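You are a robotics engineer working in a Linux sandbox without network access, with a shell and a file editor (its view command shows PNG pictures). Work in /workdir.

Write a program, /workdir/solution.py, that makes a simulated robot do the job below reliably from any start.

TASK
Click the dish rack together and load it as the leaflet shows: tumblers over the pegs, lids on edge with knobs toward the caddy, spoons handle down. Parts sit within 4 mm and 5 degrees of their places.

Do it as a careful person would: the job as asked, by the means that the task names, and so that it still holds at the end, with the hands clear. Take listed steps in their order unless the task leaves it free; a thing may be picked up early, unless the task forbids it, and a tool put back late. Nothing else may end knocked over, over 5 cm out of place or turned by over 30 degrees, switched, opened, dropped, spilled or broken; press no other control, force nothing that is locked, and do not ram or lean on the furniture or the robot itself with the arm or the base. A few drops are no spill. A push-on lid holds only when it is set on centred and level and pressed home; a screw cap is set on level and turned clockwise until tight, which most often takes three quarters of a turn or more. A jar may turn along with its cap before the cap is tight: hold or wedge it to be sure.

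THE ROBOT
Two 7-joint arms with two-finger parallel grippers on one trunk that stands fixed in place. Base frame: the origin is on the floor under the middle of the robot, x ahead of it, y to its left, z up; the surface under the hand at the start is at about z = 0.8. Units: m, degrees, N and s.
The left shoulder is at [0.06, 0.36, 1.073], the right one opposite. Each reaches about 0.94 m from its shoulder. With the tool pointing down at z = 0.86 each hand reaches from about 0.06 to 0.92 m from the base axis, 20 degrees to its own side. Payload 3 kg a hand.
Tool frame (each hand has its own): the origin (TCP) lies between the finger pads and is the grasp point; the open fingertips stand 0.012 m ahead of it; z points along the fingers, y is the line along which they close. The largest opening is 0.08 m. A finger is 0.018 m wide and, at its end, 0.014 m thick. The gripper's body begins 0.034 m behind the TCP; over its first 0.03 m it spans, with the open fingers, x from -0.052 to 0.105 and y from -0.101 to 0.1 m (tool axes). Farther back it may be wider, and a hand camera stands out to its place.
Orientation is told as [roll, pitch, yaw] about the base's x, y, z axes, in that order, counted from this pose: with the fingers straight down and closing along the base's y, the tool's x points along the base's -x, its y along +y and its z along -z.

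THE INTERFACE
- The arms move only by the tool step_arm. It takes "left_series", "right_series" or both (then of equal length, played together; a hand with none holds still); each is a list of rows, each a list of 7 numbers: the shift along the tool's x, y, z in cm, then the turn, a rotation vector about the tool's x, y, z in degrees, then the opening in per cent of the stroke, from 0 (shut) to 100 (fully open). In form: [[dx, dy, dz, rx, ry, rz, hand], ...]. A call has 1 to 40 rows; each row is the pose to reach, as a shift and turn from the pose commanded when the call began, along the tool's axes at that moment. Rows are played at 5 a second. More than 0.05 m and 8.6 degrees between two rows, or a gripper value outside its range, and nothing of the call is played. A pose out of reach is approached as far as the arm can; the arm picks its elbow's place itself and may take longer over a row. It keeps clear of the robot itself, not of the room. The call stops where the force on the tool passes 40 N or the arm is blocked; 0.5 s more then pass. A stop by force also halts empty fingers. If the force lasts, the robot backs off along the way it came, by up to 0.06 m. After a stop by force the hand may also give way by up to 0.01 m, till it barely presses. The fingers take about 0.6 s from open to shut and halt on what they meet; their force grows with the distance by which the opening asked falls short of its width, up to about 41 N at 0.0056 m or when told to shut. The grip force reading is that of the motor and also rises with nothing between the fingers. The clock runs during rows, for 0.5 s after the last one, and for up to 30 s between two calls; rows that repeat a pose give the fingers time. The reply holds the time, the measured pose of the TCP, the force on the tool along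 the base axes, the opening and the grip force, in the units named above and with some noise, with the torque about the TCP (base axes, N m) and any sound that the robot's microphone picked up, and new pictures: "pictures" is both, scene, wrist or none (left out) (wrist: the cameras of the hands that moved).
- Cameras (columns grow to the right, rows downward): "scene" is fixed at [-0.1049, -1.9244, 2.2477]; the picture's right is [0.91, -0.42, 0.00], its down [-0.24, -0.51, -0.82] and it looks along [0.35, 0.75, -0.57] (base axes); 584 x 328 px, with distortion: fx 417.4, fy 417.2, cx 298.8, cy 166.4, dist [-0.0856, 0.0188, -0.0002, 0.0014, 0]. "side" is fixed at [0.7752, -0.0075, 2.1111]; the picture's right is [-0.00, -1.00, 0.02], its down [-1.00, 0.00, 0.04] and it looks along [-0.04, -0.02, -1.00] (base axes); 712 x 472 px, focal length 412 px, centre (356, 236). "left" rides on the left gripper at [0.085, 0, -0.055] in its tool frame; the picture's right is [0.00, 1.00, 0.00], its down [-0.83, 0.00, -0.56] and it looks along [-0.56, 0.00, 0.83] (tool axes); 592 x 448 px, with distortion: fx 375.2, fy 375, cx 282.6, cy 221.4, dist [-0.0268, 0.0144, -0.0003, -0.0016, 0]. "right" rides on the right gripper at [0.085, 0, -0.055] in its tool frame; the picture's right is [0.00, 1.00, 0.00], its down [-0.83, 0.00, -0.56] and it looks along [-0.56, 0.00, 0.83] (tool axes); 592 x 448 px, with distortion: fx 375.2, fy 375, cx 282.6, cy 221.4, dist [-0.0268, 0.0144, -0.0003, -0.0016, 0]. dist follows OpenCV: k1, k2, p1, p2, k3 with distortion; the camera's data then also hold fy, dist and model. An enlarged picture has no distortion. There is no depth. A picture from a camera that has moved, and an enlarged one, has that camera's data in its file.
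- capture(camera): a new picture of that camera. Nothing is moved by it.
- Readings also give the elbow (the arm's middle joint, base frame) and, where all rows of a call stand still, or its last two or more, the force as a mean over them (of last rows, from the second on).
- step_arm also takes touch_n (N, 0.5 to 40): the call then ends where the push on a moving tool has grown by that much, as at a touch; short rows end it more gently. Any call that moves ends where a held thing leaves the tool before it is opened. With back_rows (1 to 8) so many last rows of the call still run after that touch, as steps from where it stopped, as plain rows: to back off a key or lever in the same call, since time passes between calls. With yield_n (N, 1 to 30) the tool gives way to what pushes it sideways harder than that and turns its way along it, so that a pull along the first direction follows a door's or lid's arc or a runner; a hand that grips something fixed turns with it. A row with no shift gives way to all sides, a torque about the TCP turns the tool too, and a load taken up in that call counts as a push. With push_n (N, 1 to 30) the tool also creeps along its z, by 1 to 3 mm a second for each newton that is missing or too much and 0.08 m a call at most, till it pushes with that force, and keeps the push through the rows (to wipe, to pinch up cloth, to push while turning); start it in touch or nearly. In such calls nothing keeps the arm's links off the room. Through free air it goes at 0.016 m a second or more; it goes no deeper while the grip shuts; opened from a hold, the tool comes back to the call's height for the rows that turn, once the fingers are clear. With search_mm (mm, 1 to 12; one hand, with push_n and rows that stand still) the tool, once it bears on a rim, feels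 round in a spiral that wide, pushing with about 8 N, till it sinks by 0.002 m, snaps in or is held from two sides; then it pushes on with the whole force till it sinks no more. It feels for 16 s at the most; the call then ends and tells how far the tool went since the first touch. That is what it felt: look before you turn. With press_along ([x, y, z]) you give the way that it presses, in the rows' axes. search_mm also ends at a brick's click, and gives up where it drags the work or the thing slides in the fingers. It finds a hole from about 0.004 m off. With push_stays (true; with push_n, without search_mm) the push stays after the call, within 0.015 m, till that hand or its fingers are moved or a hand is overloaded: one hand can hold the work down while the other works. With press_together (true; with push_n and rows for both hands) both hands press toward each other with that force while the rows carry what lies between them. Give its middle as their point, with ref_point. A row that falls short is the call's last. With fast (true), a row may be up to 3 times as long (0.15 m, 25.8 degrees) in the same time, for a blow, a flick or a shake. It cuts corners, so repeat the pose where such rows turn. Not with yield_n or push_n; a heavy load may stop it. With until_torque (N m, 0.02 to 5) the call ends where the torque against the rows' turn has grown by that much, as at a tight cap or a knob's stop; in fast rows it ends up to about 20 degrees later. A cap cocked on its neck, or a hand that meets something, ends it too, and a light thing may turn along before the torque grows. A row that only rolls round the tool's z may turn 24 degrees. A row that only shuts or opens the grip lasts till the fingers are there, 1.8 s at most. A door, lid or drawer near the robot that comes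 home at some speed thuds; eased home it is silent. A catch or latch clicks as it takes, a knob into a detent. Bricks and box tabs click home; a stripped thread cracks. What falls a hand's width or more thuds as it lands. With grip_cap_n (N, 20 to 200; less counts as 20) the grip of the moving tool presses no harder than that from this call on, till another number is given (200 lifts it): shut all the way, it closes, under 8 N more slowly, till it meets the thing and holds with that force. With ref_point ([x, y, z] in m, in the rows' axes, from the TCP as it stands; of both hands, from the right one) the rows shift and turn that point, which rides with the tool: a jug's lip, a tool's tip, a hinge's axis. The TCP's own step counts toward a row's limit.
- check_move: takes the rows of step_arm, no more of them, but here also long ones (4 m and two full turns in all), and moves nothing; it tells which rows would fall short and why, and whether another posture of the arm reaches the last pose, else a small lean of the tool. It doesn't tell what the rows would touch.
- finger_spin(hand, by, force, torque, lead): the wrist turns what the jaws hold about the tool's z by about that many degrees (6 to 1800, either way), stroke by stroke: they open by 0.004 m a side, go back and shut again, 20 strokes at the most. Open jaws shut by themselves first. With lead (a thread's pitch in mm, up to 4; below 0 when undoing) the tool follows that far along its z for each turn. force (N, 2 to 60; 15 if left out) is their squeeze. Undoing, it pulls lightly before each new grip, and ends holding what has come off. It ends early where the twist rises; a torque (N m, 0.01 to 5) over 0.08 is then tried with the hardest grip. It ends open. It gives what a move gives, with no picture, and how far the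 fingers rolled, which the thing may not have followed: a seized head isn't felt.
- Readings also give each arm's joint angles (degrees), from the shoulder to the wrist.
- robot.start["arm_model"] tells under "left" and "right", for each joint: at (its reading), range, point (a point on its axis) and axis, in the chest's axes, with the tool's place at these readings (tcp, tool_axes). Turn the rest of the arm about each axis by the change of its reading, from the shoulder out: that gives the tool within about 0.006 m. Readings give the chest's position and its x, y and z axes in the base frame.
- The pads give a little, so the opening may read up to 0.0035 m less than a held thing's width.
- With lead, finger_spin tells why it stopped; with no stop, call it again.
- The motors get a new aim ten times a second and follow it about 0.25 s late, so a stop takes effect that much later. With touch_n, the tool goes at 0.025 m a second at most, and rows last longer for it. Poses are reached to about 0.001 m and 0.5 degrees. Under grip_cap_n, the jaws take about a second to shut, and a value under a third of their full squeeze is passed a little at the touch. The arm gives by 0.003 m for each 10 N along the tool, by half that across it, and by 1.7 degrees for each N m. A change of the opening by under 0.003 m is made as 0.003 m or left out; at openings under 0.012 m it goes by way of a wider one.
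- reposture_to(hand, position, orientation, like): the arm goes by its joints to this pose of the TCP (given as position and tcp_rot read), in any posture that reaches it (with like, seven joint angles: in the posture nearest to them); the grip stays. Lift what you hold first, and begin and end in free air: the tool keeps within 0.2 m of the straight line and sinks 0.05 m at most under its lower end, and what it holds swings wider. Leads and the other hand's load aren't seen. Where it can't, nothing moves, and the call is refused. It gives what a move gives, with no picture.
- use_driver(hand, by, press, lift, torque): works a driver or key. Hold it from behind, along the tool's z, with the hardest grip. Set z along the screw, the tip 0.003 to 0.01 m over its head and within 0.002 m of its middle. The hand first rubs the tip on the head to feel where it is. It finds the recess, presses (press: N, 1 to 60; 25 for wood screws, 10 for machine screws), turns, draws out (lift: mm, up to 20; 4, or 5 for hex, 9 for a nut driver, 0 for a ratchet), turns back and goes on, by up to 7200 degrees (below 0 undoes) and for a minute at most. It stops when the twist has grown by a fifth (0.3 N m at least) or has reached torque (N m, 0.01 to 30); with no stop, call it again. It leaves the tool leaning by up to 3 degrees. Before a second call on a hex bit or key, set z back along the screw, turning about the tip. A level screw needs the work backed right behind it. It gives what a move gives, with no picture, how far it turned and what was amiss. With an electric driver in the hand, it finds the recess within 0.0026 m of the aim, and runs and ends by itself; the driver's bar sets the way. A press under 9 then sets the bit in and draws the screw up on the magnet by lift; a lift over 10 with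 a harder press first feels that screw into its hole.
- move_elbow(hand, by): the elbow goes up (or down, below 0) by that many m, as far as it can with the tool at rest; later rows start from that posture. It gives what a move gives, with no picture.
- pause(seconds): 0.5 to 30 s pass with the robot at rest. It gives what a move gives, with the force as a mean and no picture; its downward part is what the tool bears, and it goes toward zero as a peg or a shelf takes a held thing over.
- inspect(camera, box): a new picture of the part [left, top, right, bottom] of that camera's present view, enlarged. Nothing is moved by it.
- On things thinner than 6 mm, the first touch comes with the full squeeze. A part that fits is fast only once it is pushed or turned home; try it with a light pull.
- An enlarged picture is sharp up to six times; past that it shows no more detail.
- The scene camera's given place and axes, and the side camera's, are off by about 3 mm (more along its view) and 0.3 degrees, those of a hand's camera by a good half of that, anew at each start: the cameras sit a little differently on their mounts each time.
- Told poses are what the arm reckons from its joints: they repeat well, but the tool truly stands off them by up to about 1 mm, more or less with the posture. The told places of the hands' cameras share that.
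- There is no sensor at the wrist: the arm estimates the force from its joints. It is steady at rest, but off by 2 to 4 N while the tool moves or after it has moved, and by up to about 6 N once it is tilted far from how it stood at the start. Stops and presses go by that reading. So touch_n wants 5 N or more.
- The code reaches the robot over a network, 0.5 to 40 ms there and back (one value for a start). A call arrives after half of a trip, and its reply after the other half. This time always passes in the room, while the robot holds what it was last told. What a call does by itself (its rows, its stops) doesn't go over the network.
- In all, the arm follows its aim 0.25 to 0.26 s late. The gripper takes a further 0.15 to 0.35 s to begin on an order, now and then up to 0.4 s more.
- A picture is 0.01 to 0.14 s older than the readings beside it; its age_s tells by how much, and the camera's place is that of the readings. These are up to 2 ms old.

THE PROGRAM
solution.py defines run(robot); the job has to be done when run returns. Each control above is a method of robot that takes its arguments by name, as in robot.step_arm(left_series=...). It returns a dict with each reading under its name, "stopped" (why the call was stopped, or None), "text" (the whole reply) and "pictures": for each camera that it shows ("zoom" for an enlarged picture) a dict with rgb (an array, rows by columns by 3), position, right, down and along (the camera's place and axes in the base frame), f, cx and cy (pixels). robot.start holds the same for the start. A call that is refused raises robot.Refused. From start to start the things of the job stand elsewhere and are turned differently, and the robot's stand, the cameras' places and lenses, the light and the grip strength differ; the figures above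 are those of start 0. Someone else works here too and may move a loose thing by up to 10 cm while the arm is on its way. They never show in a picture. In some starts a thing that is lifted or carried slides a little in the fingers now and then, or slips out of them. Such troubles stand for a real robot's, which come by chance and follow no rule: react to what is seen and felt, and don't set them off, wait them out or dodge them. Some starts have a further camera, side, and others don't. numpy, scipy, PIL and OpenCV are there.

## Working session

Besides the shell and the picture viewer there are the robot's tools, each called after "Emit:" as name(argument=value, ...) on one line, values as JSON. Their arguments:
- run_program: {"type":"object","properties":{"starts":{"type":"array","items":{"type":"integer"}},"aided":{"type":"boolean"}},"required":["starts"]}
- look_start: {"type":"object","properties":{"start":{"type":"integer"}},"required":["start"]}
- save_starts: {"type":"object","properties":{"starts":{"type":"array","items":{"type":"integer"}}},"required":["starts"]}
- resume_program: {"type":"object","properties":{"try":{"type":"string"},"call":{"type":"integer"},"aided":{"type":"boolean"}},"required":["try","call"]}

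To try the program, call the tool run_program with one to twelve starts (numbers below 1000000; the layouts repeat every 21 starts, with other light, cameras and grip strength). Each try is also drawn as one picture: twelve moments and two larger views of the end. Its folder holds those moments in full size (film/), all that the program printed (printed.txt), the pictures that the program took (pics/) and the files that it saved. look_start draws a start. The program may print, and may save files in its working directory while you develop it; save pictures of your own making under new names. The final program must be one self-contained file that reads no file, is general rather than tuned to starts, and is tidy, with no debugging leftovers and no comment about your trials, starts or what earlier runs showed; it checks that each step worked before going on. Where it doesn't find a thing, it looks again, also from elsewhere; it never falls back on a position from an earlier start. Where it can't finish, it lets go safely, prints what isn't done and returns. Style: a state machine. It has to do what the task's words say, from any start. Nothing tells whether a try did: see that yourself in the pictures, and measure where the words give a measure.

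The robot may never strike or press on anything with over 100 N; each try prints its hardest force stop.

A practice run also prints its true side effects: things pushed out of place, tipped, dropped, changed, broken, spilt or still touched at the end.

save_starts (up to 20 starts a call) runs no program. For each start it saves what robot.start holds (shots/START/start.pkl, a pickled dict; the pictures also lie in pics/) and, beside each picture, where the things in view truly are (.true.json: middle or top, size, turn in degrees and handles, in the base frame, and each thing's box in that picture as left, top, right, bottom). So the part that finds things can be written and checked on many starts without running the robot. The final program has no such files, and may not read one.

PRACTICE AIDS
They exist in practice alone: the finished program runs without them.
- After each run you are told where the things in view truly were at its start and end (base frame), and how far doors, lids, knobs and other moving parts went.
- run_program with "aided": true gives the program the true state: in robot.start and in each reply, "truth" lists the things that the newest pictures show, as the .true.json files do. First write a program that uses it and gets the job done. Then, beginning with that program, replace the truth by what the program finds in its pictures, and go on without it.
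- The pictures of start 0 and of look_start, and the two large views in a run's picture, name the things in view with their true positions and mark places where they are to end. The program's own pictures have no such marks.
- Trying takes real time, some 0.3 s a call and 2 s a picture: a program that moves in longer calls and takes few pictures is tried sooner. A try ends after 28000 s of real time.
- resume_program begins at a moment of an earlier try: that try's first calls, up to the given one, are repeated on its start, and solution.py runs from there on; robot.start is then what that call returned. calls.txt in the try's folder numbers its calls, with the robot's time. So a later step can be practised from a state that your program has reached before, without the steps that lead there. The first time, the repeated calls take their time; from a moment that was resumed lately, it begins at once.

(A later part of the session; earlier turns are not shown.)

Emit:
run_program(starts=[354,355,356,357,358,359,360,361,362,363,364,365])

```text
start 354: the program ran to its end; ended at 1114 s after 691 calls; force stops 0; side effects: none; picture: runs/065_start354/film.png
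truly, at the start (base frame, m): rack base middle [0.803, -0.114, 0.829], turned 6.0 degrees; small tumbler middle [0.464, -0.414, 0.844], turned -89.0 degrees; small tumbler middle [0.466, -0.519, 0.844], turned -89.0 degrees; small tumbler middle [0.468, -0.624, 0.844], turned -89.0 degrees; small tumbler middle [0.559, -0.412, 0.844], turned -89.0 degrees; small tumbler middle [0.561, -0.517, 0.844], turned -89.0 degrees; small tumbler middle [0.563, -0.622, 0.844], turned -89.0 degrees; rack basket middle [0.888, 0.323, 0.837], turned 28.0 degrees; large washed lid middle [0.854, -0.421, 0.823], turned -89.0 degrees; large washed lid middle [0.865, -0.691, 0.823], turned -168.0 degrees; small washed lid middle [0.684, -0.43, 0.823], turned -89.0 degrees; small washed lid middle [0.692, -0.628, 0.823], turned 4.0 degrees; spoon caddy middle [0.534, 0.403, 0.842], turned -12.0 degrees; red-handled spoon middle [0.516, 0.027, 0.805], turned 80.0 degrees; red-handled spoon middle [0.564, -0.043, 0.805], turned 91.0 degrees; red-handled spoon middle [0.522, -0.108, 0.805], turned 88.0 degrees
truly, at the end (base frame, m): rack base middle [0.77, -0.101, 0.829], turned 0.0 degrees; small tumbler middle [0.818, -0.1, 0.854], turned 3.0 degrees; small tumbler middle [0.723, -0.001, 0.854], turned -77.0 degrees; small tumbler middle [0.723, -0.202, 0.854], turned 16.0 degrees; small tumbler middle [0.818, -0.001, 0.854], turned -164.0 degrees; small tumbler middle [0.82, -0.201, 0.854], turned -13.0 degrees; small tumbler middle [0.723, -0.101, 0.854], turned -77.0 degrees; rack basket middle [0.772, -0.102, 0.979], turned -180.0 degrees; large washed lid middle [0.771, 0.022, 1.04], turned -180.0 degrees; large washed lid middle [0.772, -0.049, 1.04], turned -178.0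 degrees; small washed lid middle [0.772, -0.118, 1.022], turned 177.0 degrees; small washed lid middle [0.772, -0.187, 1.023], turned 0.0 degrees; spoon caddy middle [0.772, -0.258, 1.003], turned 0.0 degrees; red-handled spoon middle [0.692, -0.258, 1.045], turned -180.0 degrees; red-handled spoon middle [0.732, -0.257, 1.045], turned -180.0 degrees; red-handled spoon middle [0.771, -0.258, 1.045], turned 180.0 degrees
The rack is clicked together and loaded.

start 355: the program ran to its end; ended at 996 s after 617 calls; force stops 0; side effects: none; picture: runs/065_start355/film.png
truly, at the start (base frame, m): rack base middle [0.797, -0.067, 0.829], turned 178.0 degrees; small tumbler middle [0.499, -0.357, 0.844], turned -90.0 degrees; small tumbler middle [0.499, -0.462, 0.844], turned -90.0 degrees; small tumbler middle [0.499, -0.567, 0.844], turned -90.0 degrees; small tumbler middle [0.594, -0.357, 0.844], turned -90.0 degrees; small tumbler middle [0.594, -0.462, 0.844], turned -90.0 degrees; small tumbler middle [0.594, -0.567, 0.844], turned -90.0 degrees; rack basket middle [0.864, 0.33, 0.837], turned 178.0 degrees; large washed lid middle [0.889, -0.373, 0.823], turned -90.0 degrees; large washed lid middle [0.889, -0.558, 0.823], turned -90.0 degrees; small washed lid middle [0.719, -0.378, 0.823], turned -90.0 degrees; small washed lid middle [0.719, -0.543, 0.823], turned -90.0 degrees; spoon caddy middle [0.584, 0.486, 0.842], turned -175.0 degrees; red-handled spoon middle [0.555, 0.074, 0.805], turned 94.0 degrees; red-handled spoon middle [0.565, 0.013, 0.805], turned 91.0 degrees; red-handled spoon middle [0.58, -0.052, 0.805], turned 86.0 degrees
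truly, at the end (base frame, m): rack base middle [0.78, -0.081, 0.829], turned 179.0 degrees; small tumbler middle [0.828, -0.08, 0.854], turned -3.0 degrees; small tumbler middle [0.733, 0.021, 0.854], turned -105.0 degrees; small tumbler middle [0.73, -0.18, 0.854], turned 1.0 degrees; small tumbler middle [0.829, 0.02, 0.854], turned -165.0 degrees; small tumbler middle [0.827, -0.18, 0.854], turned -17.0 degrees; small tumbler middle [0.732, -0.08, 0.854], turned -32.0 degrees; rack basket middle [0.779, -0.082, 0.979], turned 179.0 degrees; large washed lid middle [0.78, 0.042, 1.04], turned 179.0 degrees; large washed lid middle [0.78, -0.027, 1.04], turned 178.0 degrees; small washed lid middle [0.779, -0.097, 1.023], turned 180.0 degrees; small washed lid middle [0.778, -0.167, 1.023], turned 176.0 degrees; spoon caddy middle [0.777, -0.238, 1.003], turned -1.0 degrees; red-handled spoon middle [0.697, -0.236, 1.045], turned 180.0 degrees; red-handled spoon middle [0.736, -0.237, 1.045], turned 179.0 degrees; red-handled spoon middle [0.778, -0.238, 1.045], turned 180.0 degrees
The rack is clicked together and loaded.

start 356: the program ran to its end; ended at 1373 s after 809 calls; force stops 0; side effects: none; picture: runs/065_start356/film.png
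truly, at the start (base frame, m): rack base middle [0.781, -0.106, 0.829], turned 176.0 degrees; small tumbler middle [0.473, -0.395, 0.844], turned -90.0 degrees; small tumbler middle [0.473, -0.5, 0.844], turned -90.0 degrees; small tumbler middle [0.473, -0.605, 0.844], turned -90.0 degrees; small tumbler middle [0.568, -0.395, 0.844], turned -90.0 degrees; small tumbler middle [0.568, -0.5, 0.844], turned -90.0 degrees; small tumbler middle [0.568, -0.605, 0.844], turned -90.0 degrees; rack basket middle [0.908, 0.324, 0.837], turned -129.0 degrees; large washed lid middle [0.863, -0.41, 0.823], turned -90.0 degrees; large washed lid middle [0.844, -0.681, 0.823], turned 86.0 degrees; small washed lid middle [0.693, -0.415, 0.823], turned -90.0 degrees; small washed lid middle [0.682, -0.595, 0.823], turned 175.0 degrees; spoon caddy middle [0.525, 0.457, 0.842], turned -51.0 degrees; red-handled spoon middle [0.537, 0.036, 0.805], turned 85.0 degrees; red-handled spoon middle [0.541, -0.034, 0.805], turned 84.0 degrees; red-handled spoon middle [0.519, -0.114, 0.805], turned 88.0 degrees
truly, at the end (base frame, m): rack base middle [0.761, -0.089, 0.829], turned -179.0 degrees; small tumbler middle [0.809, -0.087, 0.854], turned 0.0 degrees; small tumbler middle [0.712, 0.011, 0.854], turned -72.0 degrees; small tumbler middle [0.713, -0.191, 0.854], turned 17.0 degrees; small tumbler middle [0.808, 0.012, 0.854], turned -149.0 degrees; small tumbler middle [0.81, -0.188, 0.854], turned -13.0 degrees; small tumbler middle [0.714, -0.088, 0.854], turned -75.0 degrees; rack basket middle [0.76, -0.09, 0.979], turned -179.0 degrees; large washed lid middle [0.758, 0.034, 1.04], turned -179.0 degrees; large washed lid middle [0.759, -0.036, 1.04], turned 0.0 degrees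; small washed lid middle [0.761, -0.104, 1.023], turned -179.0 degrees; small washed lid middle [0.762, -0.175, 1.023], turned -178.0 degrees; spoon caddy middle [0.764, -0.246, 1.003], turned -179.0 degrees; red-handled spoon middle [0.684, -0.247, 1.045], turned -179.0 degrees; red-handled spoon middle [0.723, -0.246, 1.045], turned -178.0 degrees; red-handled spoon middle [0.763, -0.245, 1.045], turned -178.0 degrees
grasp: the tumbler has left the hand
grasp: the tumbler has left the hand
carry: the tumbler has left the hand
grasp: the caddy has left the hand
The rack is clicked together and loaded.

start 357: the program ran to its end; ended at 1388 s after 881 calls; force stops 0; side effects: none; picture: runs/065_start357/film.png
truly, at the start (base frame, m): rack base middle [0.881, 0.0, 0.829], turned -80.0 degrees; small tumbler middle [0.47, -0.372, 0.844], turned -93.0 degrees; small tumbler middle [0.465, -0.477, 0.844], turned -93.0 degrees; small tumbler middle [0.46, -0.581, 0.844], turned -93.0 degrees; small tumbler middle [0.564, -0.376, 0.844], turned -93.0 degrees; small tumbler middle [0.56, -0.481, 0.844], turned -93.0 degrees; small tumbler middle [0.555, -0.586, 0.844], turned -93.0 degrees; rack basket middle [0.877, 0.356, 0.837], turned -93.0 degrees; large washed lid middle [0.859, -0.404, 0.823], turned -93.0 degrees; large washed lid middle [0.85, -0.589, 0.823], turned -93.0 degrees; small washed lid middle [0.691, -0.431, 0.823], turned -83.0 degrees; small washed lid middle [0.686, -0.593, 0.823], turned 11.0 degrees; spoon caddy middle [0.5, 0.463, 0.842], turned 51.0 degrees; red-handled spoon middle [0.528, 0.023, 0.805], turned 96.0 degrees; red-handled spoon middle [0.484, -0.047, 0.805], turned 91.0 degrees; red-handled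 spoon middle [0.545, -0.102, 0.805], turned 94.0 degrees
truly, at the end (base frame, m): rack base middle [0.76, -0.01, 0.829], turned -4.0 degrees; small tumbler middle [0.808, -0.014, 0.854], turned -40.0 degrees; small tumbler middle [0.705, -0.107, 0.854], turned -121.0 degrees; small tumbler middle [0.719, 0.093, 0.854], turned -96.0 degrees; small tumbler middle [0.815, 0.087, 0.854], turned 7.0 degrees; small tumbler middle [0.8, -0.113, 0.854], turned -10.0 degrees; small tumbler middle [0.713, -0.006, 0.854], turned -76.0 degrees; rack basket middle [0.761, -0.011, 0.979], turned 176.0 degrees; large washed lid middle [0.77, 0.113, 1.04], turned 175.0 degrees; large washed lid middle [0.765, 0.043, 1.04], turned 175.0 degrees; small washed lid middle [0.759, -0.026, 1.023], turned 172.0 degrees; small washed lid middle [0.754, -0.096, 1.023], turned -4.0 degrees; spoon caddy middle [0.749, -0.166, 1.003], turned -4.0 degrees; red-handled spoon middle [0.711, -0.163, 1.045], turned 177.0 degrees; red-handled spoon middle [0.749, -0.165, 1.045], turned -3.0 degrees; red-handled spoon middle [0.829, -0.172, 1.045], turned 176.0 degrees
grasp: the tumbler has left the hand
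approach: the tumbler is no longer where it was
carry: the tumbler has left the hand
grasp: the spoon has left the hand
set_down: the spoon has left the hand
The rack is clicked together and loaded.

start 358: the program ran to its end; ended at 1137 s after 677 calls; force stops 0; side effects: none; picture: runs/065_start358/film.png
truly, at the start (base frame, m): rack base middle [0.874, -0.021, 0.829], turned -97.0 degrees; small tumbler middle [0.469, -0.418, 0.844], turned -91.0 degrees; small tumbler middle [0.468, -0.523, 0.844], turned -91.0 degrees; small tumbler middle [0.467, -0.628, 0.844], turned -91.0 degrees; small tumbler middle [0.564, -0.419, 0.844], turned -91.0 degrees; small tumbler middle [0.563, -0.524, 0.844], turned -91.0 degrees; small tumbler middle [0.562, -0.629, 0.844], turned -91.0 degrees; rack basket middle [0.831, 0.325, 0.837], turned -174.0 degrees; large washed lid middle [0.859, -0.438, 0.823], turned -91.0 degrees; large washed lid middle [0.857, -0.623, 0.823], turned -91.0 degrees; small washed lid middle [0.692, -0.324, 0.822], turned 110.0 degrees; small washed lid middle [0.687, -0.606, 0.823], turned -91.0 degrees; spoon caddy middle [0.572, 0.456, 0.842], turned -94.0 degrees; red-handled spoon middle [0.518, 0.041, 0.805], turned 89.0 degrees; red-handled spoon middle [0.54, -0.039, 0.805], turned 82.0 degrees; red-handled spoon middle [0.5, -0.111, 0.805], turned 95.0 degrees
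truly, at the end (base frame, m): rack base middle [0.77, -0.069, 0.829], turned 176.0 degrees; small tumbler middle [0.817, -0.072, 0.854], turned 11.0 degrees; small tumbler middle [0.729, 0.036, 0.854], turned -80.0 degrees; small tumbler middle [0.715, -0.164, 0.854], turned 22.0 degrees; small tumbler middle [0.825, 0.027, 0.854], turned -170.0 degrees; small tumbler middle [0.811, -0.172, 0.854], turned -18.0 degrees; small tumbler middle [0.722, -0.067, 0.854], turned -67.0 degrees; rack basket middle [0.77, -0.07, 0.979], turned 176.0 degrees; large washed lid middle [0.778, 0.054, 1.04], turned 176.0 degrees; large washed lid middle [0.773, -0.016, 1.04], turned 175.0 degrees; small washed lid middle [0.769, -0.085, 1.023], turned -4.0 degrees; small washed lid middle [0.764, -0.155, 1.023], turned 172.0 degrees; spoon caddy middle [0.761, -0.226, 1.003], turned 176.0 degrees; red-handled spoon middle [0.68, -0.218, 1.045], turned 177.0 degrees; red-handled spoon middle [0.721, -0.221, 1.045], turned 176.0 degrees; red-handled spoon middle [0.762, -0.224, 1.045], turned 177.0 degrees
carry: the base has left the hand
The rack is clicked together and loaded.

start 359: the program ran to its end; ended at 1062 s after 625 calls; force stops 0; side effects: none; picture: runs/065_start359/film.png
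truly, at the start (base frame, m): rack base middle [0.745, -0.071, 0.829], turned 171.0 degrees; small tumbler middle [0.46, -0.369, 0.844], turned -91.0 degrees; small tumbler middle [0.458, -0.474, 0.844], turned -91.0 degrees; small tumbler middle [0.456, -0.579, 0.844], turned -91.0 degrees; small tumbler middle [0.555, -0.371, 0.844], turned -91.0 degrees; small tumbler middle [0.553, -0.476, 0.844], turned -91.0 degrees; small tumbler middle [0.551, -0.581, 0.844], turned -91.0 degrees; rack basket middle [0.904, 0.353, 0.837], turned -160.0 degrees; large washed lid middle [0.85, -0.391, 0.823], turned -91.0 degrees; large washed lid middle [0.846, -0.576, 0.823], turned -91.0 degrees; small washed lid middle [0.679, -0.393, 0.823], turned -91.0 degrees; small washed lid middle [0.684, -0.632, 0.823], turned 10.0 degrees; spoon caddy middle [0.605, 0.473, 0.842], turned 0.0 degrees; red-handled spoon middle [0.486, 0.096, 0.805], turned 83.0 degrees; red-handled spoon middle [0.512, 0.024, 0.805], turned 95.0 degrees; red-handled spoon middle [0.512, -0.044, 0.805], turned 89.0 degrees
truly, at the end (base frame, m): rack base middle [0.76, -0.08, 0.829], turned -180.0 degrees; small tumbler middle [0.809, -0.079, 0.854], turned -2.0 degrees; small tumbler middle [0.713, 0.02, 0.854], turned -105.0 degrees; small tumbler middle [0.712, -0.179, 0.854], turned 15.0 degrees; small tumbler middle [0.809, 0.021, 0.854], turned -151.0 degrees; small tumbler middle [0.808, -0.179, 0.854], turned -15.0 degrees; small tumbler middle [0.712, -0.08, 0.854], turned -76.0 degrees; rack basket middle [0.761, -0.08, 0.979], turned 180.0 degrees; large washed lid middle [0.762, 0.044, 1.04], turned -180.0 degrees; large washed lid middle [0.761, -0.026, 1.04], turned 179.0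 degrees; small washed lid middle [0.761, -0.095, 1.023], turned 178.0 degrees; small washed lid middle [0.761, -0.165, 1.023], turned 0.0 degrees; spoon caddy middle [0.76, -0.236, 1.003], turned 0.0 degrees; red-handled spoon middle [0.679, -0.235, 1.045], turned 180.0 degrees; red-handled spoon middle [0.72, -0.235, 1.045], turned -179.0 degrees; red-handled spoon middle [0.759, -0.235, 1.045], turned -180.0 degrees
The rack is clicked together and loaded.

start 360: the program ran to its end; ended at 1831 s after 980 calls; force stops 0; side effects: none; picture: runs/065_start360/film.png
truly, at the start (base frame, m): rack base middle [0.797, -0.098, 0.829], turned -163.0 degrees; small tumbler middle [0.467, -0.405, 0.844], turned -91.0 degrees; small tumbler middle [0.464, -0.51, 0.844], turned -91.0 degrees; small tumbler middle [0.461, -0.615, 0.844], turned -91.0 degrees; small tumbler middle [0.562, -0.408, 0.844], turned -91.0 degrees; small tumbler middle [0.559, -0.513, 0.844], turned -91.0 degrees; small tumbler middle [0.556, -0.618, 0.844], turned -91.0 degrees; rack basket middle [0.726, 0.358, 0.837], turned 177.0 degrees; large washed lid middle [0.856, -0.43, 0.823], turned -91.0 degrees; large washed lid middle [0.851, -0.615, 0.823], turned -91.0 degrees; small washed lid middle [0.686, -0.431, 0.823], turned -91.0 degrees; small washed lid middle [0.682, -0.596, 0.823], turned -91.0 degrees; spoon caddy middle [0.517, 0.431, 0.842], turned -63.0 degrees; red-handled spoon middle [0.5, 0.044, 0.805], turned 92.0 degrees; red-handled spoon middle [0.526, -0.021, 0.805], turned 100.0 degrees; red-handled spoon middle [0.516, -0.099, 0.805], turned 99.0 degrees
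truly, at the end (base frame, m): rack base middle [0.76, -0.101, 0.829], turned 180.0 degrees; small tumbler middle [0.809, -0.101, 0.854], turned -2.0 degrees; small tumbler middle [0.712, 0.001, 0.854], turned -58.0 degrees; small tumbler middle [0.712, -0.201, 0.854], turned 26.0 degrees; small tumbler middle [0.81, -0.002, 0.854], turned 164.0 degrees; small tumbler middle [0.808, -0.201, 0.854], turned -4.0 degrees; small tumbler middle [0.713, -0.1, 0.854], turned -74.0 degrees; rack basket middle [0.761, -0.102, 0.979], turned 180.0 degrees; large washed lid middle [0.762, 0.023, 1.04], turned -180.0 degrees; large washed lid middle [0.762, -0.028, 1.013], turned 161.0 degrees; small washed lid middle [0.686, -0.431, 0.823], turned -91.0 degrees; small washed lid middle [0.682, -0.596, 0.823], turned -91.0 degrees; spoon caddy middle [0.517, 0.431, 0.842], turned -63.0 degrees; red-handled spoon middle [0.5, 0.044, 0.805], turned 92.0 degrees; red-handled spoon middle [0.526, -0.021, 0.805], turned 100.0 degrees; red-handled spoon middle [0.516, -0.099, 0.805], turned 99.0 degrees
approach: the tumbler is no longer where it was
insert: the tumbler has left the hand
check: the large lid isn't seen where it should be
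Not done: lid 2, lid 3, lid 4, caddy, spoon 1, spoon 2, spoon 3, spoon 4, spoon 5

start 361: the program ran to its end; ended at 1025 s after 642 calls; force stops 0; side effects: none; picture: runs/065_start361/film.png
truly, at the start (base frame, m): rack base middle [0.736, -0.169, 0.829], turned -175.0 degrees; small tumbler middle [0.477, -0.473, 0.844], turned -89.0 degrees; small tumbler middle [0.48, -0.578, 0.844], turned -89.0 degrees; small tumbler middle [0.482, -0.683, 0.844], turned -89.0 degrees; small tumbler middle [0.572, -0.471, 0.844], turned -89.0 degrees; small tumbler middle [0.575, -0.576, 0.844], turned -89.0 degrees; small tumbler middle [0.577, -0.681, 0.844], turned -89.0 degrees; rack basket middle [0.919, 0.285, 0.837], turned -25.0 degrees; large washed lid middle [0.868, -0.48, 0.823], turned -89.0 degrees; large washed lid middle [0.872, -0.665, 0.823], turned -89.0 degrees; small washed lid middle [0.698, -0.488, 0.823], turned -89.0 degrees; small washed lid middle [0.712, -0.685, 0.823], turned 84.0 degrees; spoon caddy middle [0.537, 0.394, 0.842], turned -158.0 degrees; red-handled spoon middle [0.496, -0.016, 0.805], turned 103.0 degrees; red-handled spoon middle [0.507, -0.089, 0.805], turned 91.0 degrees; red-handled spoon middle [0.499, -0.152, 0.805], turned 83.0 degrees
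truly, at the end (base frame, m): rack base middle [0.76, -0.11, 0.829], turned -180.0 degrees; small tumbler middle [0.809, -0.11, 0.854], turned 14.0 degrees; small tumbler middle [0.713, -0.009, 0.854], turned -77.0 degrees; small tumbler middle [0.713, -0.21, 0.854], turned -57.0 degrees; small tumbler middle [0.808, -0.009, 0.854], turned -149.0 degrees; small tumbler middle [0.808, -0.21, 0.854], turned -14.0 degrees; small tumbler middle [0.712, -0.109, 0.854], turned -61.0 degrees; rack basket middle [0.76, -0.111, 0.979], turned -180.0 degrees; large washed lid middle [0.76, 0.013, 1.04], turned 180.0 degrees; large washed lid middle [0.76, -0.057, 1.04], turned 179.0 degrees; small washed lid middle [0.76, -0.126, 1.023], turned 178.0 degrees; small washed lid middle [0.761, -0.195, 1.023], turned -1.0 degrees; spoon caddy middle [0.761, -0.267, 1.003], turned -180.0 degrees; red-handled spoon middle [0.679, -0.267, 1.045], turned 180.0 degrees; red-handled spoon middle [0.721, -0.266, 1.045], turned 179.0 degrees; red-handled spoon middle [0.76, -0.267, 1.045], turned 180.0 degrees
The rack is clicked together and loaded.

start 362: the program ran to its end; ended at 1256 s after 779 calls; force stops 0; side effects: none; picture: runs/065_start362/film.png
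truly, at the start (base frame, m): rack base middle [0.813, -0.056, 0.829], turned -79.0 degrees; small tumbler middle [0.463, -0.438, 0.844], turned -87.0 degrees; small tumbler middle [0.468, -0.543, 0.844], turned -87.0 degrees; small tumbler middle [0.473, -0.648, 0.844], turned -87.0 degrees; small tumbler middle [0.557, -0.433, 0.844], turned -87.0 degrees; small tumbler middle [0.563, -0.538, 0.844], turned -87.0 degrees; small tumbler middle [0.568, -0.643, 0.844], turned -87.0 degrees; rack basket middle [0.944, 0.342, 0.837], turned -57.0 degrees; large washed lid middle [0.848, -0.325, 0.822], turned 7.0 degrees; large washed lid middle [0.867, -0.663, 0.823], turned -171.0 degrees; small washed lid middle [0.683, -0.447, 0.823], turned -87.0 degrees; small washed lid middle [0.675, -0.626, 0.823], turned -175.0 degrees; spoon caddy middle [0.494, 0.451, 0.842], turned 52.0 degrees; red-handled spoon middle [0.495, 0.025, 0.805], turned 98.0 degrees; red-handled spoon middle [0.52, -0.048, 0.805], turned 94.0 degrees; red-handled spoon middle [0.507, -0.115, 0.805], turned 88.0 degrees
truly, at the end (base frame, m): rack base middle [0.761, -0.061, 0.829], turned -176.0 degrees; small tumbler middle [0.81, -0.057, 0.854], turned 21.0 degrees; small tumbler middle [0.707, 0.037, 0.854], turned -70.0 degrees; small tumbler middle [0.719, -0.164, 0.854], turned 33.0 degrees; small tumbler middle [0.803, 0.043, 0.854], turned -161.0 degrees; small tumbler middle [0.816, -0.158, 0.854], turned -10.0 degrees; small tumbler middle [0.713, -0.064, 0.854], turned -58.0 degrees; rack basket middle [0.762, -0.062, 0.979], turned -176.0 degrees; large washed lid middle [0.754, 0.062, 1.04], turned -179.0 degrees; large washed lid middle [0.758, -0.007, 1.04], turned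 -176.0 degrees; small washed lid middle [0.763, -0.077, 1.023], turned 180.0 degrees; small washed lid middle [0.768, -0.146, 1.023], turned -176.0 degrees; spoon caddy middle [0.771, -0.216, 1.003], turned 4.0 degrees; red-handled spoon middle [0.693, -0.221, 1.045], turned -176.0 degrees; red-handled spoon middle [0.732, -0.218, 1.045], turned -176.0 degrees; red-handled spoon middle [0.772, -0.216, 1.045], turned -176.0 degrees
grasp: the tumbler has left the hand
grasp: the spoon has left the hand
approach: the spoon is no longer where it was
The rack is clicked together and loaded.

start 363: the program ran to its end; ended at 965 s after 621 calls; force stops 0; side effects: none; picture: runs/065_start363/film.png
truly, at the start (base frame, m): rack base middle [0.884, -0.117, 0.829], turned 109.0 degrees; small tumbler middle [0.457, -0.474, 0.844], turned -91.0 degrees; small tumbler middle [0.455, -0.579, 0.844], turned -91.0 degrees; small tumbler middle [0.453, -0.684, 0.844], turned -91.0 degrees; small tumbler middle [0.552, -0.476, 0.844], turned -91.0 degrees; small tumbler middle [0.55, -0.581, 0.844], turned -91.0 degrees; small tumbler middle [0.548, -0.686, 0.844], turned -91.0 degrees; rack basket middle [0.906, 0.239, 0.837], turned 75.0 degrees; large washed lid middle [0.846, -0.497, 0.823], turned -91.0 degrees; large washed lid middle [0.856, -0.677, 0.823], turned 84.0 degrees; small washed lid middle [0.676, -0.499, 0.823], turned -91.0 degrees; small washed lid middle [0.656, -0.692, 0.823], turned -94.0 degrees; spoon caddy middle [0.527, 0.317, 0.842], turned 164.0 degrees; red-handled spoon middle [0.538, -0.071, 0.805], turned 94.0 degrees; red-handled spoon middle [0.547, -0.143, 0.805], turned 85.0 degrees; red-handled spoon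 middle [0.509, -0.21, 0.805], turned 89.0 degrees
truly, at the end (base frame, m): rack base middle [0.77, -0.11, 0.829], turned 0.0 degrees; small tumbler middle [0.818, -0.11, 0.854], turned 12.0 degrees; small tumbler middle [0.723, -0.008, 0.854], turned -79.0 degrees; small tumbler middle [0.721, -0.208, 0.854], turned 26.0 degrees; small tumbler middle [0.819, -0.009, 0.854], turned -152.0 degrees; small tumbler middle [0.817, -0.209, 0.854], turned -16.0 degrees; small tumbler middle [0.722, -0.109, 0.854], turned -61.0 degrees; rack basket middle [0.771, -0.111, 0.979], turned 180.0 degrees; large washed lid middle [0.772, 0.013, 1.04], turned 179.0 degrees; large washed lid middle [0.771, -0.057, 1.04], turned -2.0 degrees; small washed lid middle [0.771, -0.126, 1.023], turned 179.0 degrees; small washed lid middle [0.77, -0.196, 1.023], turned 174.0 degrees; spoon caddy middle [0.77, -0.266, 1.003], turned 180.0 degrees; red-handled spoon middle [0.69, -0.265, 1.045], turned -180.0 degrees; red-handled spoon middle [0.85, -0.265, 1.045], turned 176.0 degrees; red-handled spoon middle [0.77, -0.265, 1.045], turned 180.0 degrees
The rack is clicked together and loaded.

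start 364: the program ran to its end; ended at 998 s after 630 calls; force stops 0; side effects: none; picture: runs/065_start364/film.png
truly, at the start (base frame, m): rack base middle [0.881, -0.051, 0.829], turned 87.0 degrees; small tumbler middle [0.469, -0.415, 0.844], turned -88.0 degrees; small tumbler middle [0.473, -0.52, 0.844], turned -88.0 degrees; small tumbler middle [0.477, -0.625, 0.844], turned -88.0 degrees; small tumbler middle [0.564, -0.412, 0.844], turned -88.0 degrees; small tumbler middle [0.568, -0.516, 0.844], turned -88.0 degrees; small tumbler middle [0.572, -0.621, 0.844], turned -88.0 degrees; rack basket middle [0.844, 0.265, 0.837], turned 104.0 degrees; large washed lid middle [0.86, -0.416, 0.823], turned -88.0 degrees; large washed lid middle [0.866, -0.601, 0.823], turned -88.0 degrees; small washed lid middle [0.69, -0.427, 0.823], turned -88.0 degrees; small washed lid middle [0.696, -0.592, 0.823], turned -88.0 degrees; spoon caddy middle [0.506, 0.419, 0.842], turned -63.0 degrees; red-handled spoon middle [0.512, 0.03, 0.805], turned 90.0 degrees; red-handled spoon middle [0.52, -0.027, 0.805], turned 84.0 degrees; red-handled spoon middle [0.543, -0.098, 0.805], turned 100.0 degrees
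truly, at the end (base frame, m): rack base middle [0.771, -0.089, 0.829], turned 4.0 degrees; small tumbler middle [0.818, -0.086, 0.854], turned 20.0 degrees; small tumbler middle [0.717, 0.008, 0.854], turned -82.0 degrees; small tumbler middle [0.729, -0.193, 0.854], turned 22.0 degrees; small tumbler middle [0.812, 0.015, 0.854], turned -159.0 degrees; small tumbler middle [0.825, -0.185, 0.854], turned -11.0 degrees; small tumbler middle [0.723, -0.092, 0.854], turned -70.0 degrees; rack basket middle [0.771, -0.089, 0.979], turned -176.0 degrees; large washed lid middle [0.763, 0.035, 1.04], turned -176.0 degrees; large washed lid middle [0.767, -0.035, 1.04], turned -177.0 degrees; small washed lid middle [0.773, -0.104, 1.023], turned -177.0 degrees; small washed lid middle [0.777, -0.174, 1.023], turned -179.0 degrees; spoon caddy middle [0.782, -0.245, 1.003], turned -176.0 degrees; red-handled spoon middle [0.701, -0.25, 1.045], turned -177.0 degrees; red-handled spoon middle [0.741, -0.246, 1.045], turned -176.0 degrees; red-handled spoon middle [0.782, -0.243, 1.045], turned -176.0 degrees
Not done: spoon 1 (in, but askew)

start 365: the program ran to its end; ended at 1047 s after 620 calls; force stops 0; side effects: none; picture: runs/065_start365/film.png
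truly, at the start (base frame, m): rack base middle [0.725, -0.098, 0.829], turned -180.0 degrees; small tumbler middle [0.466, -0.378, 0.844], turned -92.0 degrees; small tumbler middle [0.463, -0.483, 0.844], turned -92.0 degrees; small tumbler middle [0.46, -0.588, 0.844], turned -92.0 degrees; small tumbler middle [0.561, -0.381, 0.844], turned -92.0 degrees; small tumbler middle [0.558, -0.486, 0.844], turned -92.0 degrees; small tumbler middle [0.555, -0.591, 0.844], turned -92.0 degrees; rack basket middle [0.814, 0.363, 0.837], turned 162.0 degrees; large washed lid middle [0.855, -0.404, 0.823], turned -92.0 degrees; large washed lid middle [0.85, -0.589, 0.823], turned -92.0 degrees; small washed lid middle [0.697, -0.371, 0.823], turned -7.0 degrees; small washed lid middle [0.68, -0.569, 0.823], turned -92.0 degrees; spoon caddy middle [0.565, 0.466, 0.842], turned -66.0 degrees; red-handled spoon middle [0.509, 0.036, 0.805], turned 82.0 degrees; red-handled spoon middle [0.509, -0.032, 0.805], turned 94.0 degrees; red-handled spoon middle [0.504, -0.105, 0.805], turned 93.0 degrees
truly, at the end (base frame, m): rack base middle [0.76, -0.089, 0.829], turned -180.0 degrees; small tumbler middle [0.809, -0.089, 0.854], turned -1.0 degrees; small tumbler middle [0.713, 0.011, 0.854], turned -78.0 degrees; small tumbler middle [0.711, -0.19, 0.854], turned 14.0 degrees; small tumbler middle [0.809, 0.012, 0.854], turned -152.0 degrees; small tumbler middle [0.809, -0.19, 0.854], turned -16.0 degrees; small tumbler middle [0.712, -0.089, 0.854], turned -75.0 degrees; rack basket middle [0.761, -0.09, 0.979], turned -180.0 degrees; large washed lid middle [0.761, 0.034, 1.04], turned -179.0 degrees; large washed lid middle [0.761, -0.036, 1.04], turned 179.0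 degrees; small washed lid middle [0.761, -0.105, 1.023], turned 179.0 degrees; small washed lid middle [0.762, -0.175, 1.023], turned 178.0 degrees; spoon caddy middle [0.762, -0.246, 1.003], turned -180.0 degrees; red-handled spoon middle [0.681, -0.245, 1.045], turned -179.0 degrees; red-handled spoon middle [0.721, -0.246, 1.045], turned -179.0 degrees; red-handled spoon middle [0.761, -0.245, 1.045], turned -180.0 degrees
The rack is clicked together and loaded.
```

```bash
cd /workdir; cat dev/ends.py; python dev/ends.py 065; ls runs/065_start360/pics | wc -l; ls runs/065_start360/; grep -n -i "thud\|heard\|left the" runs/065_start360/calls.txt | head; sed -n 1,3p runs/065_start360/calls.txt | cut -c1-300; ls v | tail -5
```

```text
import sys, cv2, glob, os, numpy as np
ims=[]
for run in sorted(glob.glob(f'/workdir/runs/{sys.argv[1]}_start*')):
    names=sorted((os.path.basename(p) for p in glob.glob(run+'/pics/*_left.png')),key=lambda n:int(n.split('_')[0]))
    im=cv2.imread(run+'/pics/'+names[-1]); im=np.uint8(255*(im/255.)**0.75); cv2.putText(im,run.split('start')[1],(5,24),0,0.9,(0,255,255),2); ims.append(im)
while len(ims)%3: ims.append(np.zeros_like(ims[0]))
cv2.imwrite('/workdir/v/c.png',np.vstack([np.hstack(ims[k:k+3]) for k in range(0,len(ims),3)]))
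738
calls.txt
film
film.png
pics
printed.txt
solution.py
1 2.5 s reposture_to
2 4.3 s reposture_to
3 5.1 s step_arm
s0.png
sides.png
sv.png
top.png
tops.png
```

View /workdir/runs/065_start360/film.png

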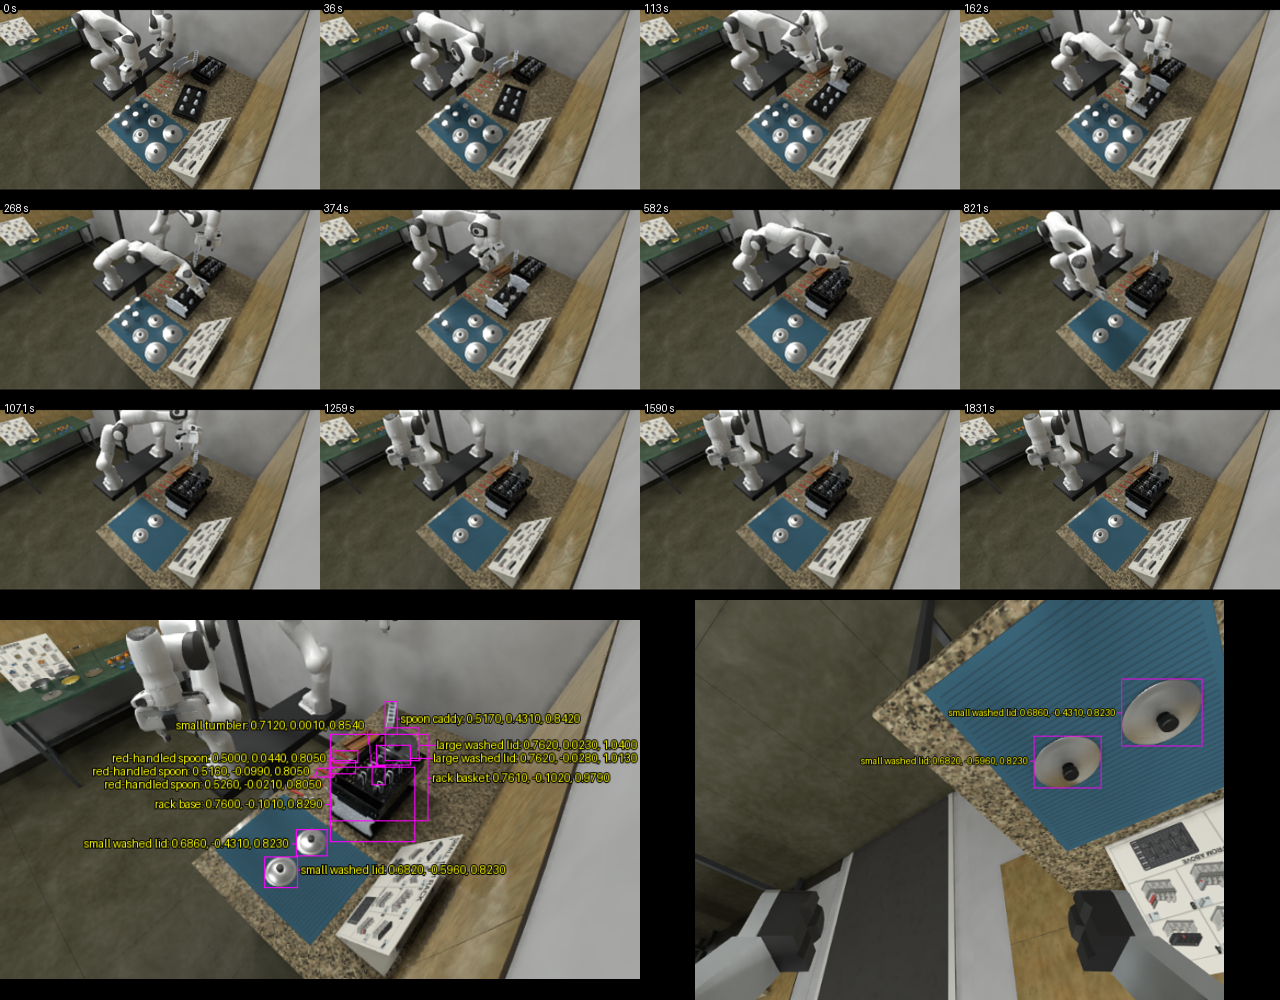

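```bash
cd /workdir && cat dev/pics3.py; awk '$2>560 && $2<680' runs/065_start360/calls.txt | awk '{printf "%s:%s:%s ", $1,$2,substr($4,1,4)}'; echo; ls runs/065_start360/pics | grep png | sort -n | awk -F_ '$1>380 && $1<470' | tr '\n' ' '
```

```text
import sys, cv2, numpy as np
run=sys.argv[1]; ims=[]
for n in sys.argv[2:]:
    im=cv2.imread(f'/workdir/runs/{run}/pics/{n}.png'); cv2.putText(im,n,(5,20),0,0.6,(0,255,255),2); ims.append(im)
while len(ims)%3: ims.append(np.zeros_like(ims[0]))
cv2.imwrite('/workdir/v/c.png',np.vstack([np.hstack(ims[k:k+3]) for k in range(0,len(ims),3)]))
383:560.5:repo 384:564.3:repo 385:564.3:capt 386:564.4:capt 387:567.1:step 388:567.1:capt 389:567.2:capt 390:569.9:step 391:572.4:step 392:573.5:step 393:575.1:step 394:576.2:step 395:576.2:capt 396:576.3:capt 397:581.6:repo 398:583.5:repo 399:584.8:repo 400:584.8:capt 401:586.7:step 402:586.7:capt 403:588.9:step 404:591.3:step 405:592.1:step 406:593.4:step 407:594.8:repo 408:597.3:repo 409:598.8:repo 410:601.1:repo 411:604.1:repo 412:604.1:capt 413:604.2:capt 414:607.4:step 415:607.4:capt 416:607.5:capt 417:610.4:step 418:612.8:step 419:613.9:step 420:615.2:step 421:616.6:step 422:616.6:capt 423:616.6:capt 424:619.4:step 425:622.4:repo 426:625.2:repo 427:625.9:step 428:627.3:repo 429:627.3:capt 430:630.8:repo 431:630.8:capt 432:634.2:repo 433:634.3:capt 434:636.0:repo 435:636.0:capt 436:638.2:repo 437:638.2:capt 438:639.6:repo 439:639.7:capt 440:642.7:repo 441:642.8:capt 442:645.7:repo 443:646.4:step 444:648.4:repo 445:648.4:capt 446:651.7:repo 447:651.7:capt 448:654.8:repo 449:654.9:capt 450:656.6:repo 451:656.6:capt 452:658.6:repo 453:658.6:capt 454:660.5:repo 455:660.5:capt 456:662.7:repo 457:662.8:capt 458:667.3:repo 459:667.4:capt 460:670.7:repo 
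386_right.png 387_left.png 390_left.png 392_left.png 401_left.png 402_right.png 404_left.png 405_right.png 411_left.png 412_right.png 415_right.png 418_right.png 426_right.png 427_left.png 429_right.png 430_left.png 436_right.png 437_left.png 442_right.png 444_right.png 456_right.png 457_left.png 459_right.png 460_left.png 467_right.png 468_left.png 
```

```bash
cd /workdir && ls runs/065_start360/pics | grep png | sort -n | awk -F_ '$1>150 && $1<260' | tr '\n' ' '; echo; grep -c capture runs/065_start360/calls.txt;  awk '/capture/{n++; if ($1>380 && $1<432) print n, $0}' runs/065_start360/calls.txt; cat runs/065_start360/pics/386_right.json | head -c 600
```

```text
153_left.png 155_left.png 157_left.png 159_left.png 165_right.png 167_right.png 169_right.png 172_right.png 174_right.png 176_right.png 178_right.png 180_right.png 185_right.png 187_right.png 197_right.png 198_left.png 200_right.png 201_left.png 208_right.png 209_left.png 213_right.png 215_right.png 225_right.png 226_left.png 228_right.png 229_left.png 236_right.png 237_left.png 241_right.png 243_right.png 253_right.png 254_left.png 256_right.png 257_left.png 
365
122 385 564.3 s capture
123 386 564.4 s capture
124 388 567.1 s capture
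125 389 567.2 s capture
126 395 576.2 s capture
127 396 576.3 s capture
128 400 584.8 s capture
129 402 586.7 s capture
130 412 604.1 s capture
131 413 604.2 s capture
132 415 607.4 s capture
133 416 607.5 s capture
134 422 616.6 s capture
135 423 616.6 s capture
136 429 627.3 s capture
137 431 630.8 s capture
{"position": [0.7291, -0.2326, 1.0751], "right": [-0.8671, -0.4982, 0.0012], "down": [-0.498, 0.8667, -0.0311], "along": [0.0144, -0.0275, -0.9995], "f": 375.2, "cx": 282.6, "cy": 221.4, "fy": 375.0, "dist": [-0.0268, 0.0144, -0.0003, -0.0016, 0], "model": "radial", "age_s": 0.112}
```

```bash
cd /workdir && ls runs/065_start360/pics | grep png | sort -n | head -5; L=($(ls runs/065_start360/pics | grep png | sort -n | grep -v '^000' | sed 's/.png//')); echo ${#L[@]}; echo ${L[@]:121:16}; python dev/pics3.py 065_start360 ${L[@]:129:6}
```

```text
000_left.png
000_right.png
000_scene.png
000_side.png
006_left.png
365
426_right 427_left 429_right 430_left 436_right 437_left 442_right 444_right 456_right 457_left 459_right 460_left 467_right 468_left 474_left 476_left
```

View /workdir/v/c.png

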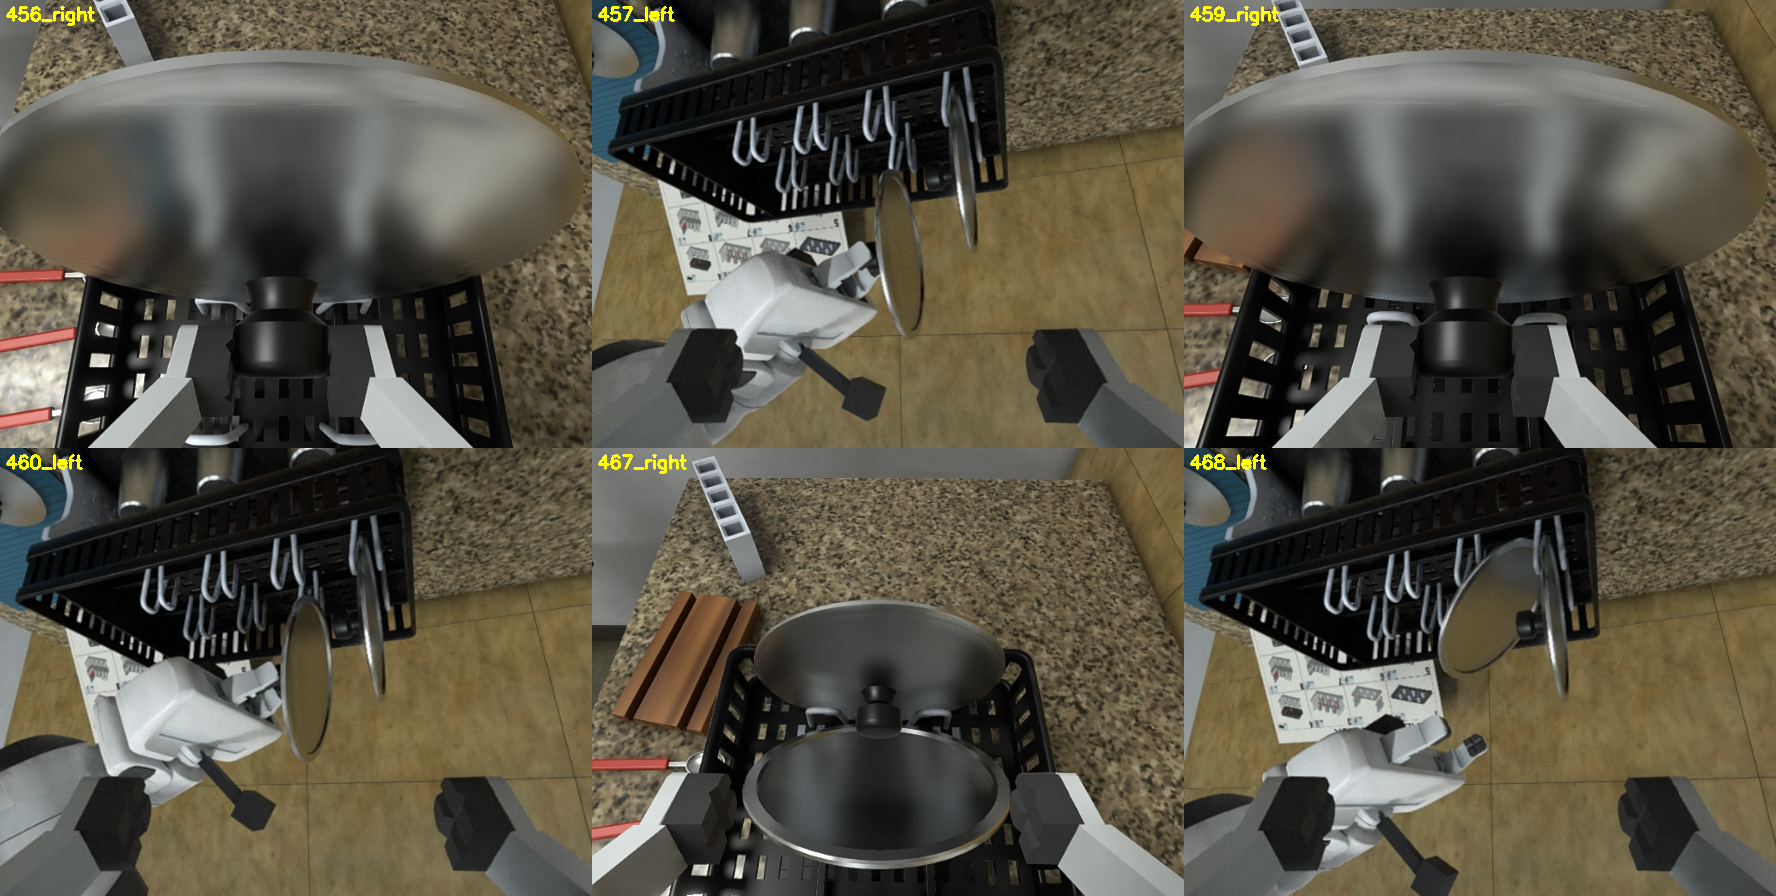

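```bash
cd /workdir && cat dev/t404.py dev/t413.py; for r in 361 359; do L=($(ls runs/065_start$r/pics | grep png | sort -n | grep -v '^000' | sed 's/.png//')); echo $r ${L[@]:80:30}; done
```

```text
# lean of the lids in the pictures of a clean run: t404.py RUN x y yaw
exec(open('/workdir/dev/scene.py').read())
def leans(run,x,y,yaw):
    arms=calibrated(run); names=[n for n in runpics(run) if int(n.split('_')[0])>0]
    caps=[l.split() for l in open(f'runs/{run}/calls.txt') if 'capture' in l]
    seats=leaflet(); seats[0].thing=Thing(BASE,pose(x,y,TABLE,rz=yaw))
    for s in seats[1:]: s.thing=Thing(s.kind,s.T)
    pairs=[(k,a,b) for k,(a,b) in enumerate(zip(names,names[1:])) if int(b.split('_')[0])==int(a.split('_')[0])+1 and a.endswith('right')]
    for k,a,b in pairs[-30:]:
        views=picviews(run,arms,[a,b]); out=[]
        rack=[seats[9].thing]
        for s in seats[10:14]:
            res=[]
            for lean in s.leans[:2]:
                T=s.T@lean
                for _ in range(2):
                    m,r=fit(views,[Guess([Thing(s.kind,T)],(0.002,0.002,0.002,4,4,4)),Guess(rack,RACK_SLACK)],[q.thing for q in seats[10:14] if q is not s],views[1]); T=m.move@T
                res.append((m.support,m.length,len(res),inv(r.move@s.T)@T))
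            sup,n,_,D=max(res); out.append('%5.1f %s s%.2f'%(-math.degrees(math.asin(D[1,2])),R1(carry(D,s.kind.solid.middle)[1:]-s.kind.solid.middle[1:]),sup) if sup>0.55 and n>60 else ' '*23)
        print(caps[k][1],a,' | '.join(out))
if __name__=='__main__': leans(sys.argv[1],*map(float,sys.argv[2:5]))
exec(open('/workdir/dev/scene.py').read())
run=sys.argv[1]; names=runpics(run); arms=calibrated(run)
views=picviews(run,arms,[n for n in names if int(sys.argv[2])<=int(n.split('_')[0])<=int(sys.argv[3])])
out=[]
for y in np.arange(-0.2,0.0,0.02):
    seats=leaflet(); seats[0].thing=Thing(BASE,pose(0.76,y,TABLE))
    for s in seats[1:10]: s.thing=Thing(s.kind,s.T)
    fr=[s.thing for s in seats[:10] if s.kind is not TUMBLER]
    m,=fit(views,[Guess(fr,LYING_SLACK)],[],reach=0.016); T=m.move@fr[0].T; out.append((m.support,T[0,3],T[1,3],heading(T)))
print(max(out))
361 304_left 306_left 313_left 320_left 323_left 325_left 333_left 334_right 337_left 338_right 344_left 345_right 348_right 350_right 359_right 360_left 362_right 363_left 369_right 370_left 375_right 377_right 385_right 386_left 388_right 389_left 396_right 397_left 401_right 403_right
359 304_left 306_left 314_left 315_right 317_left 318_right 325_left 326_right 329_right 331_right 342_right 343_left 345_right 346_left 352_right 353_left 358_right 360_right 370_right 371_left 374_right 375_left 381_right 382_left 386_right 388_right 397_right 398_left 400_right 401_left
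```

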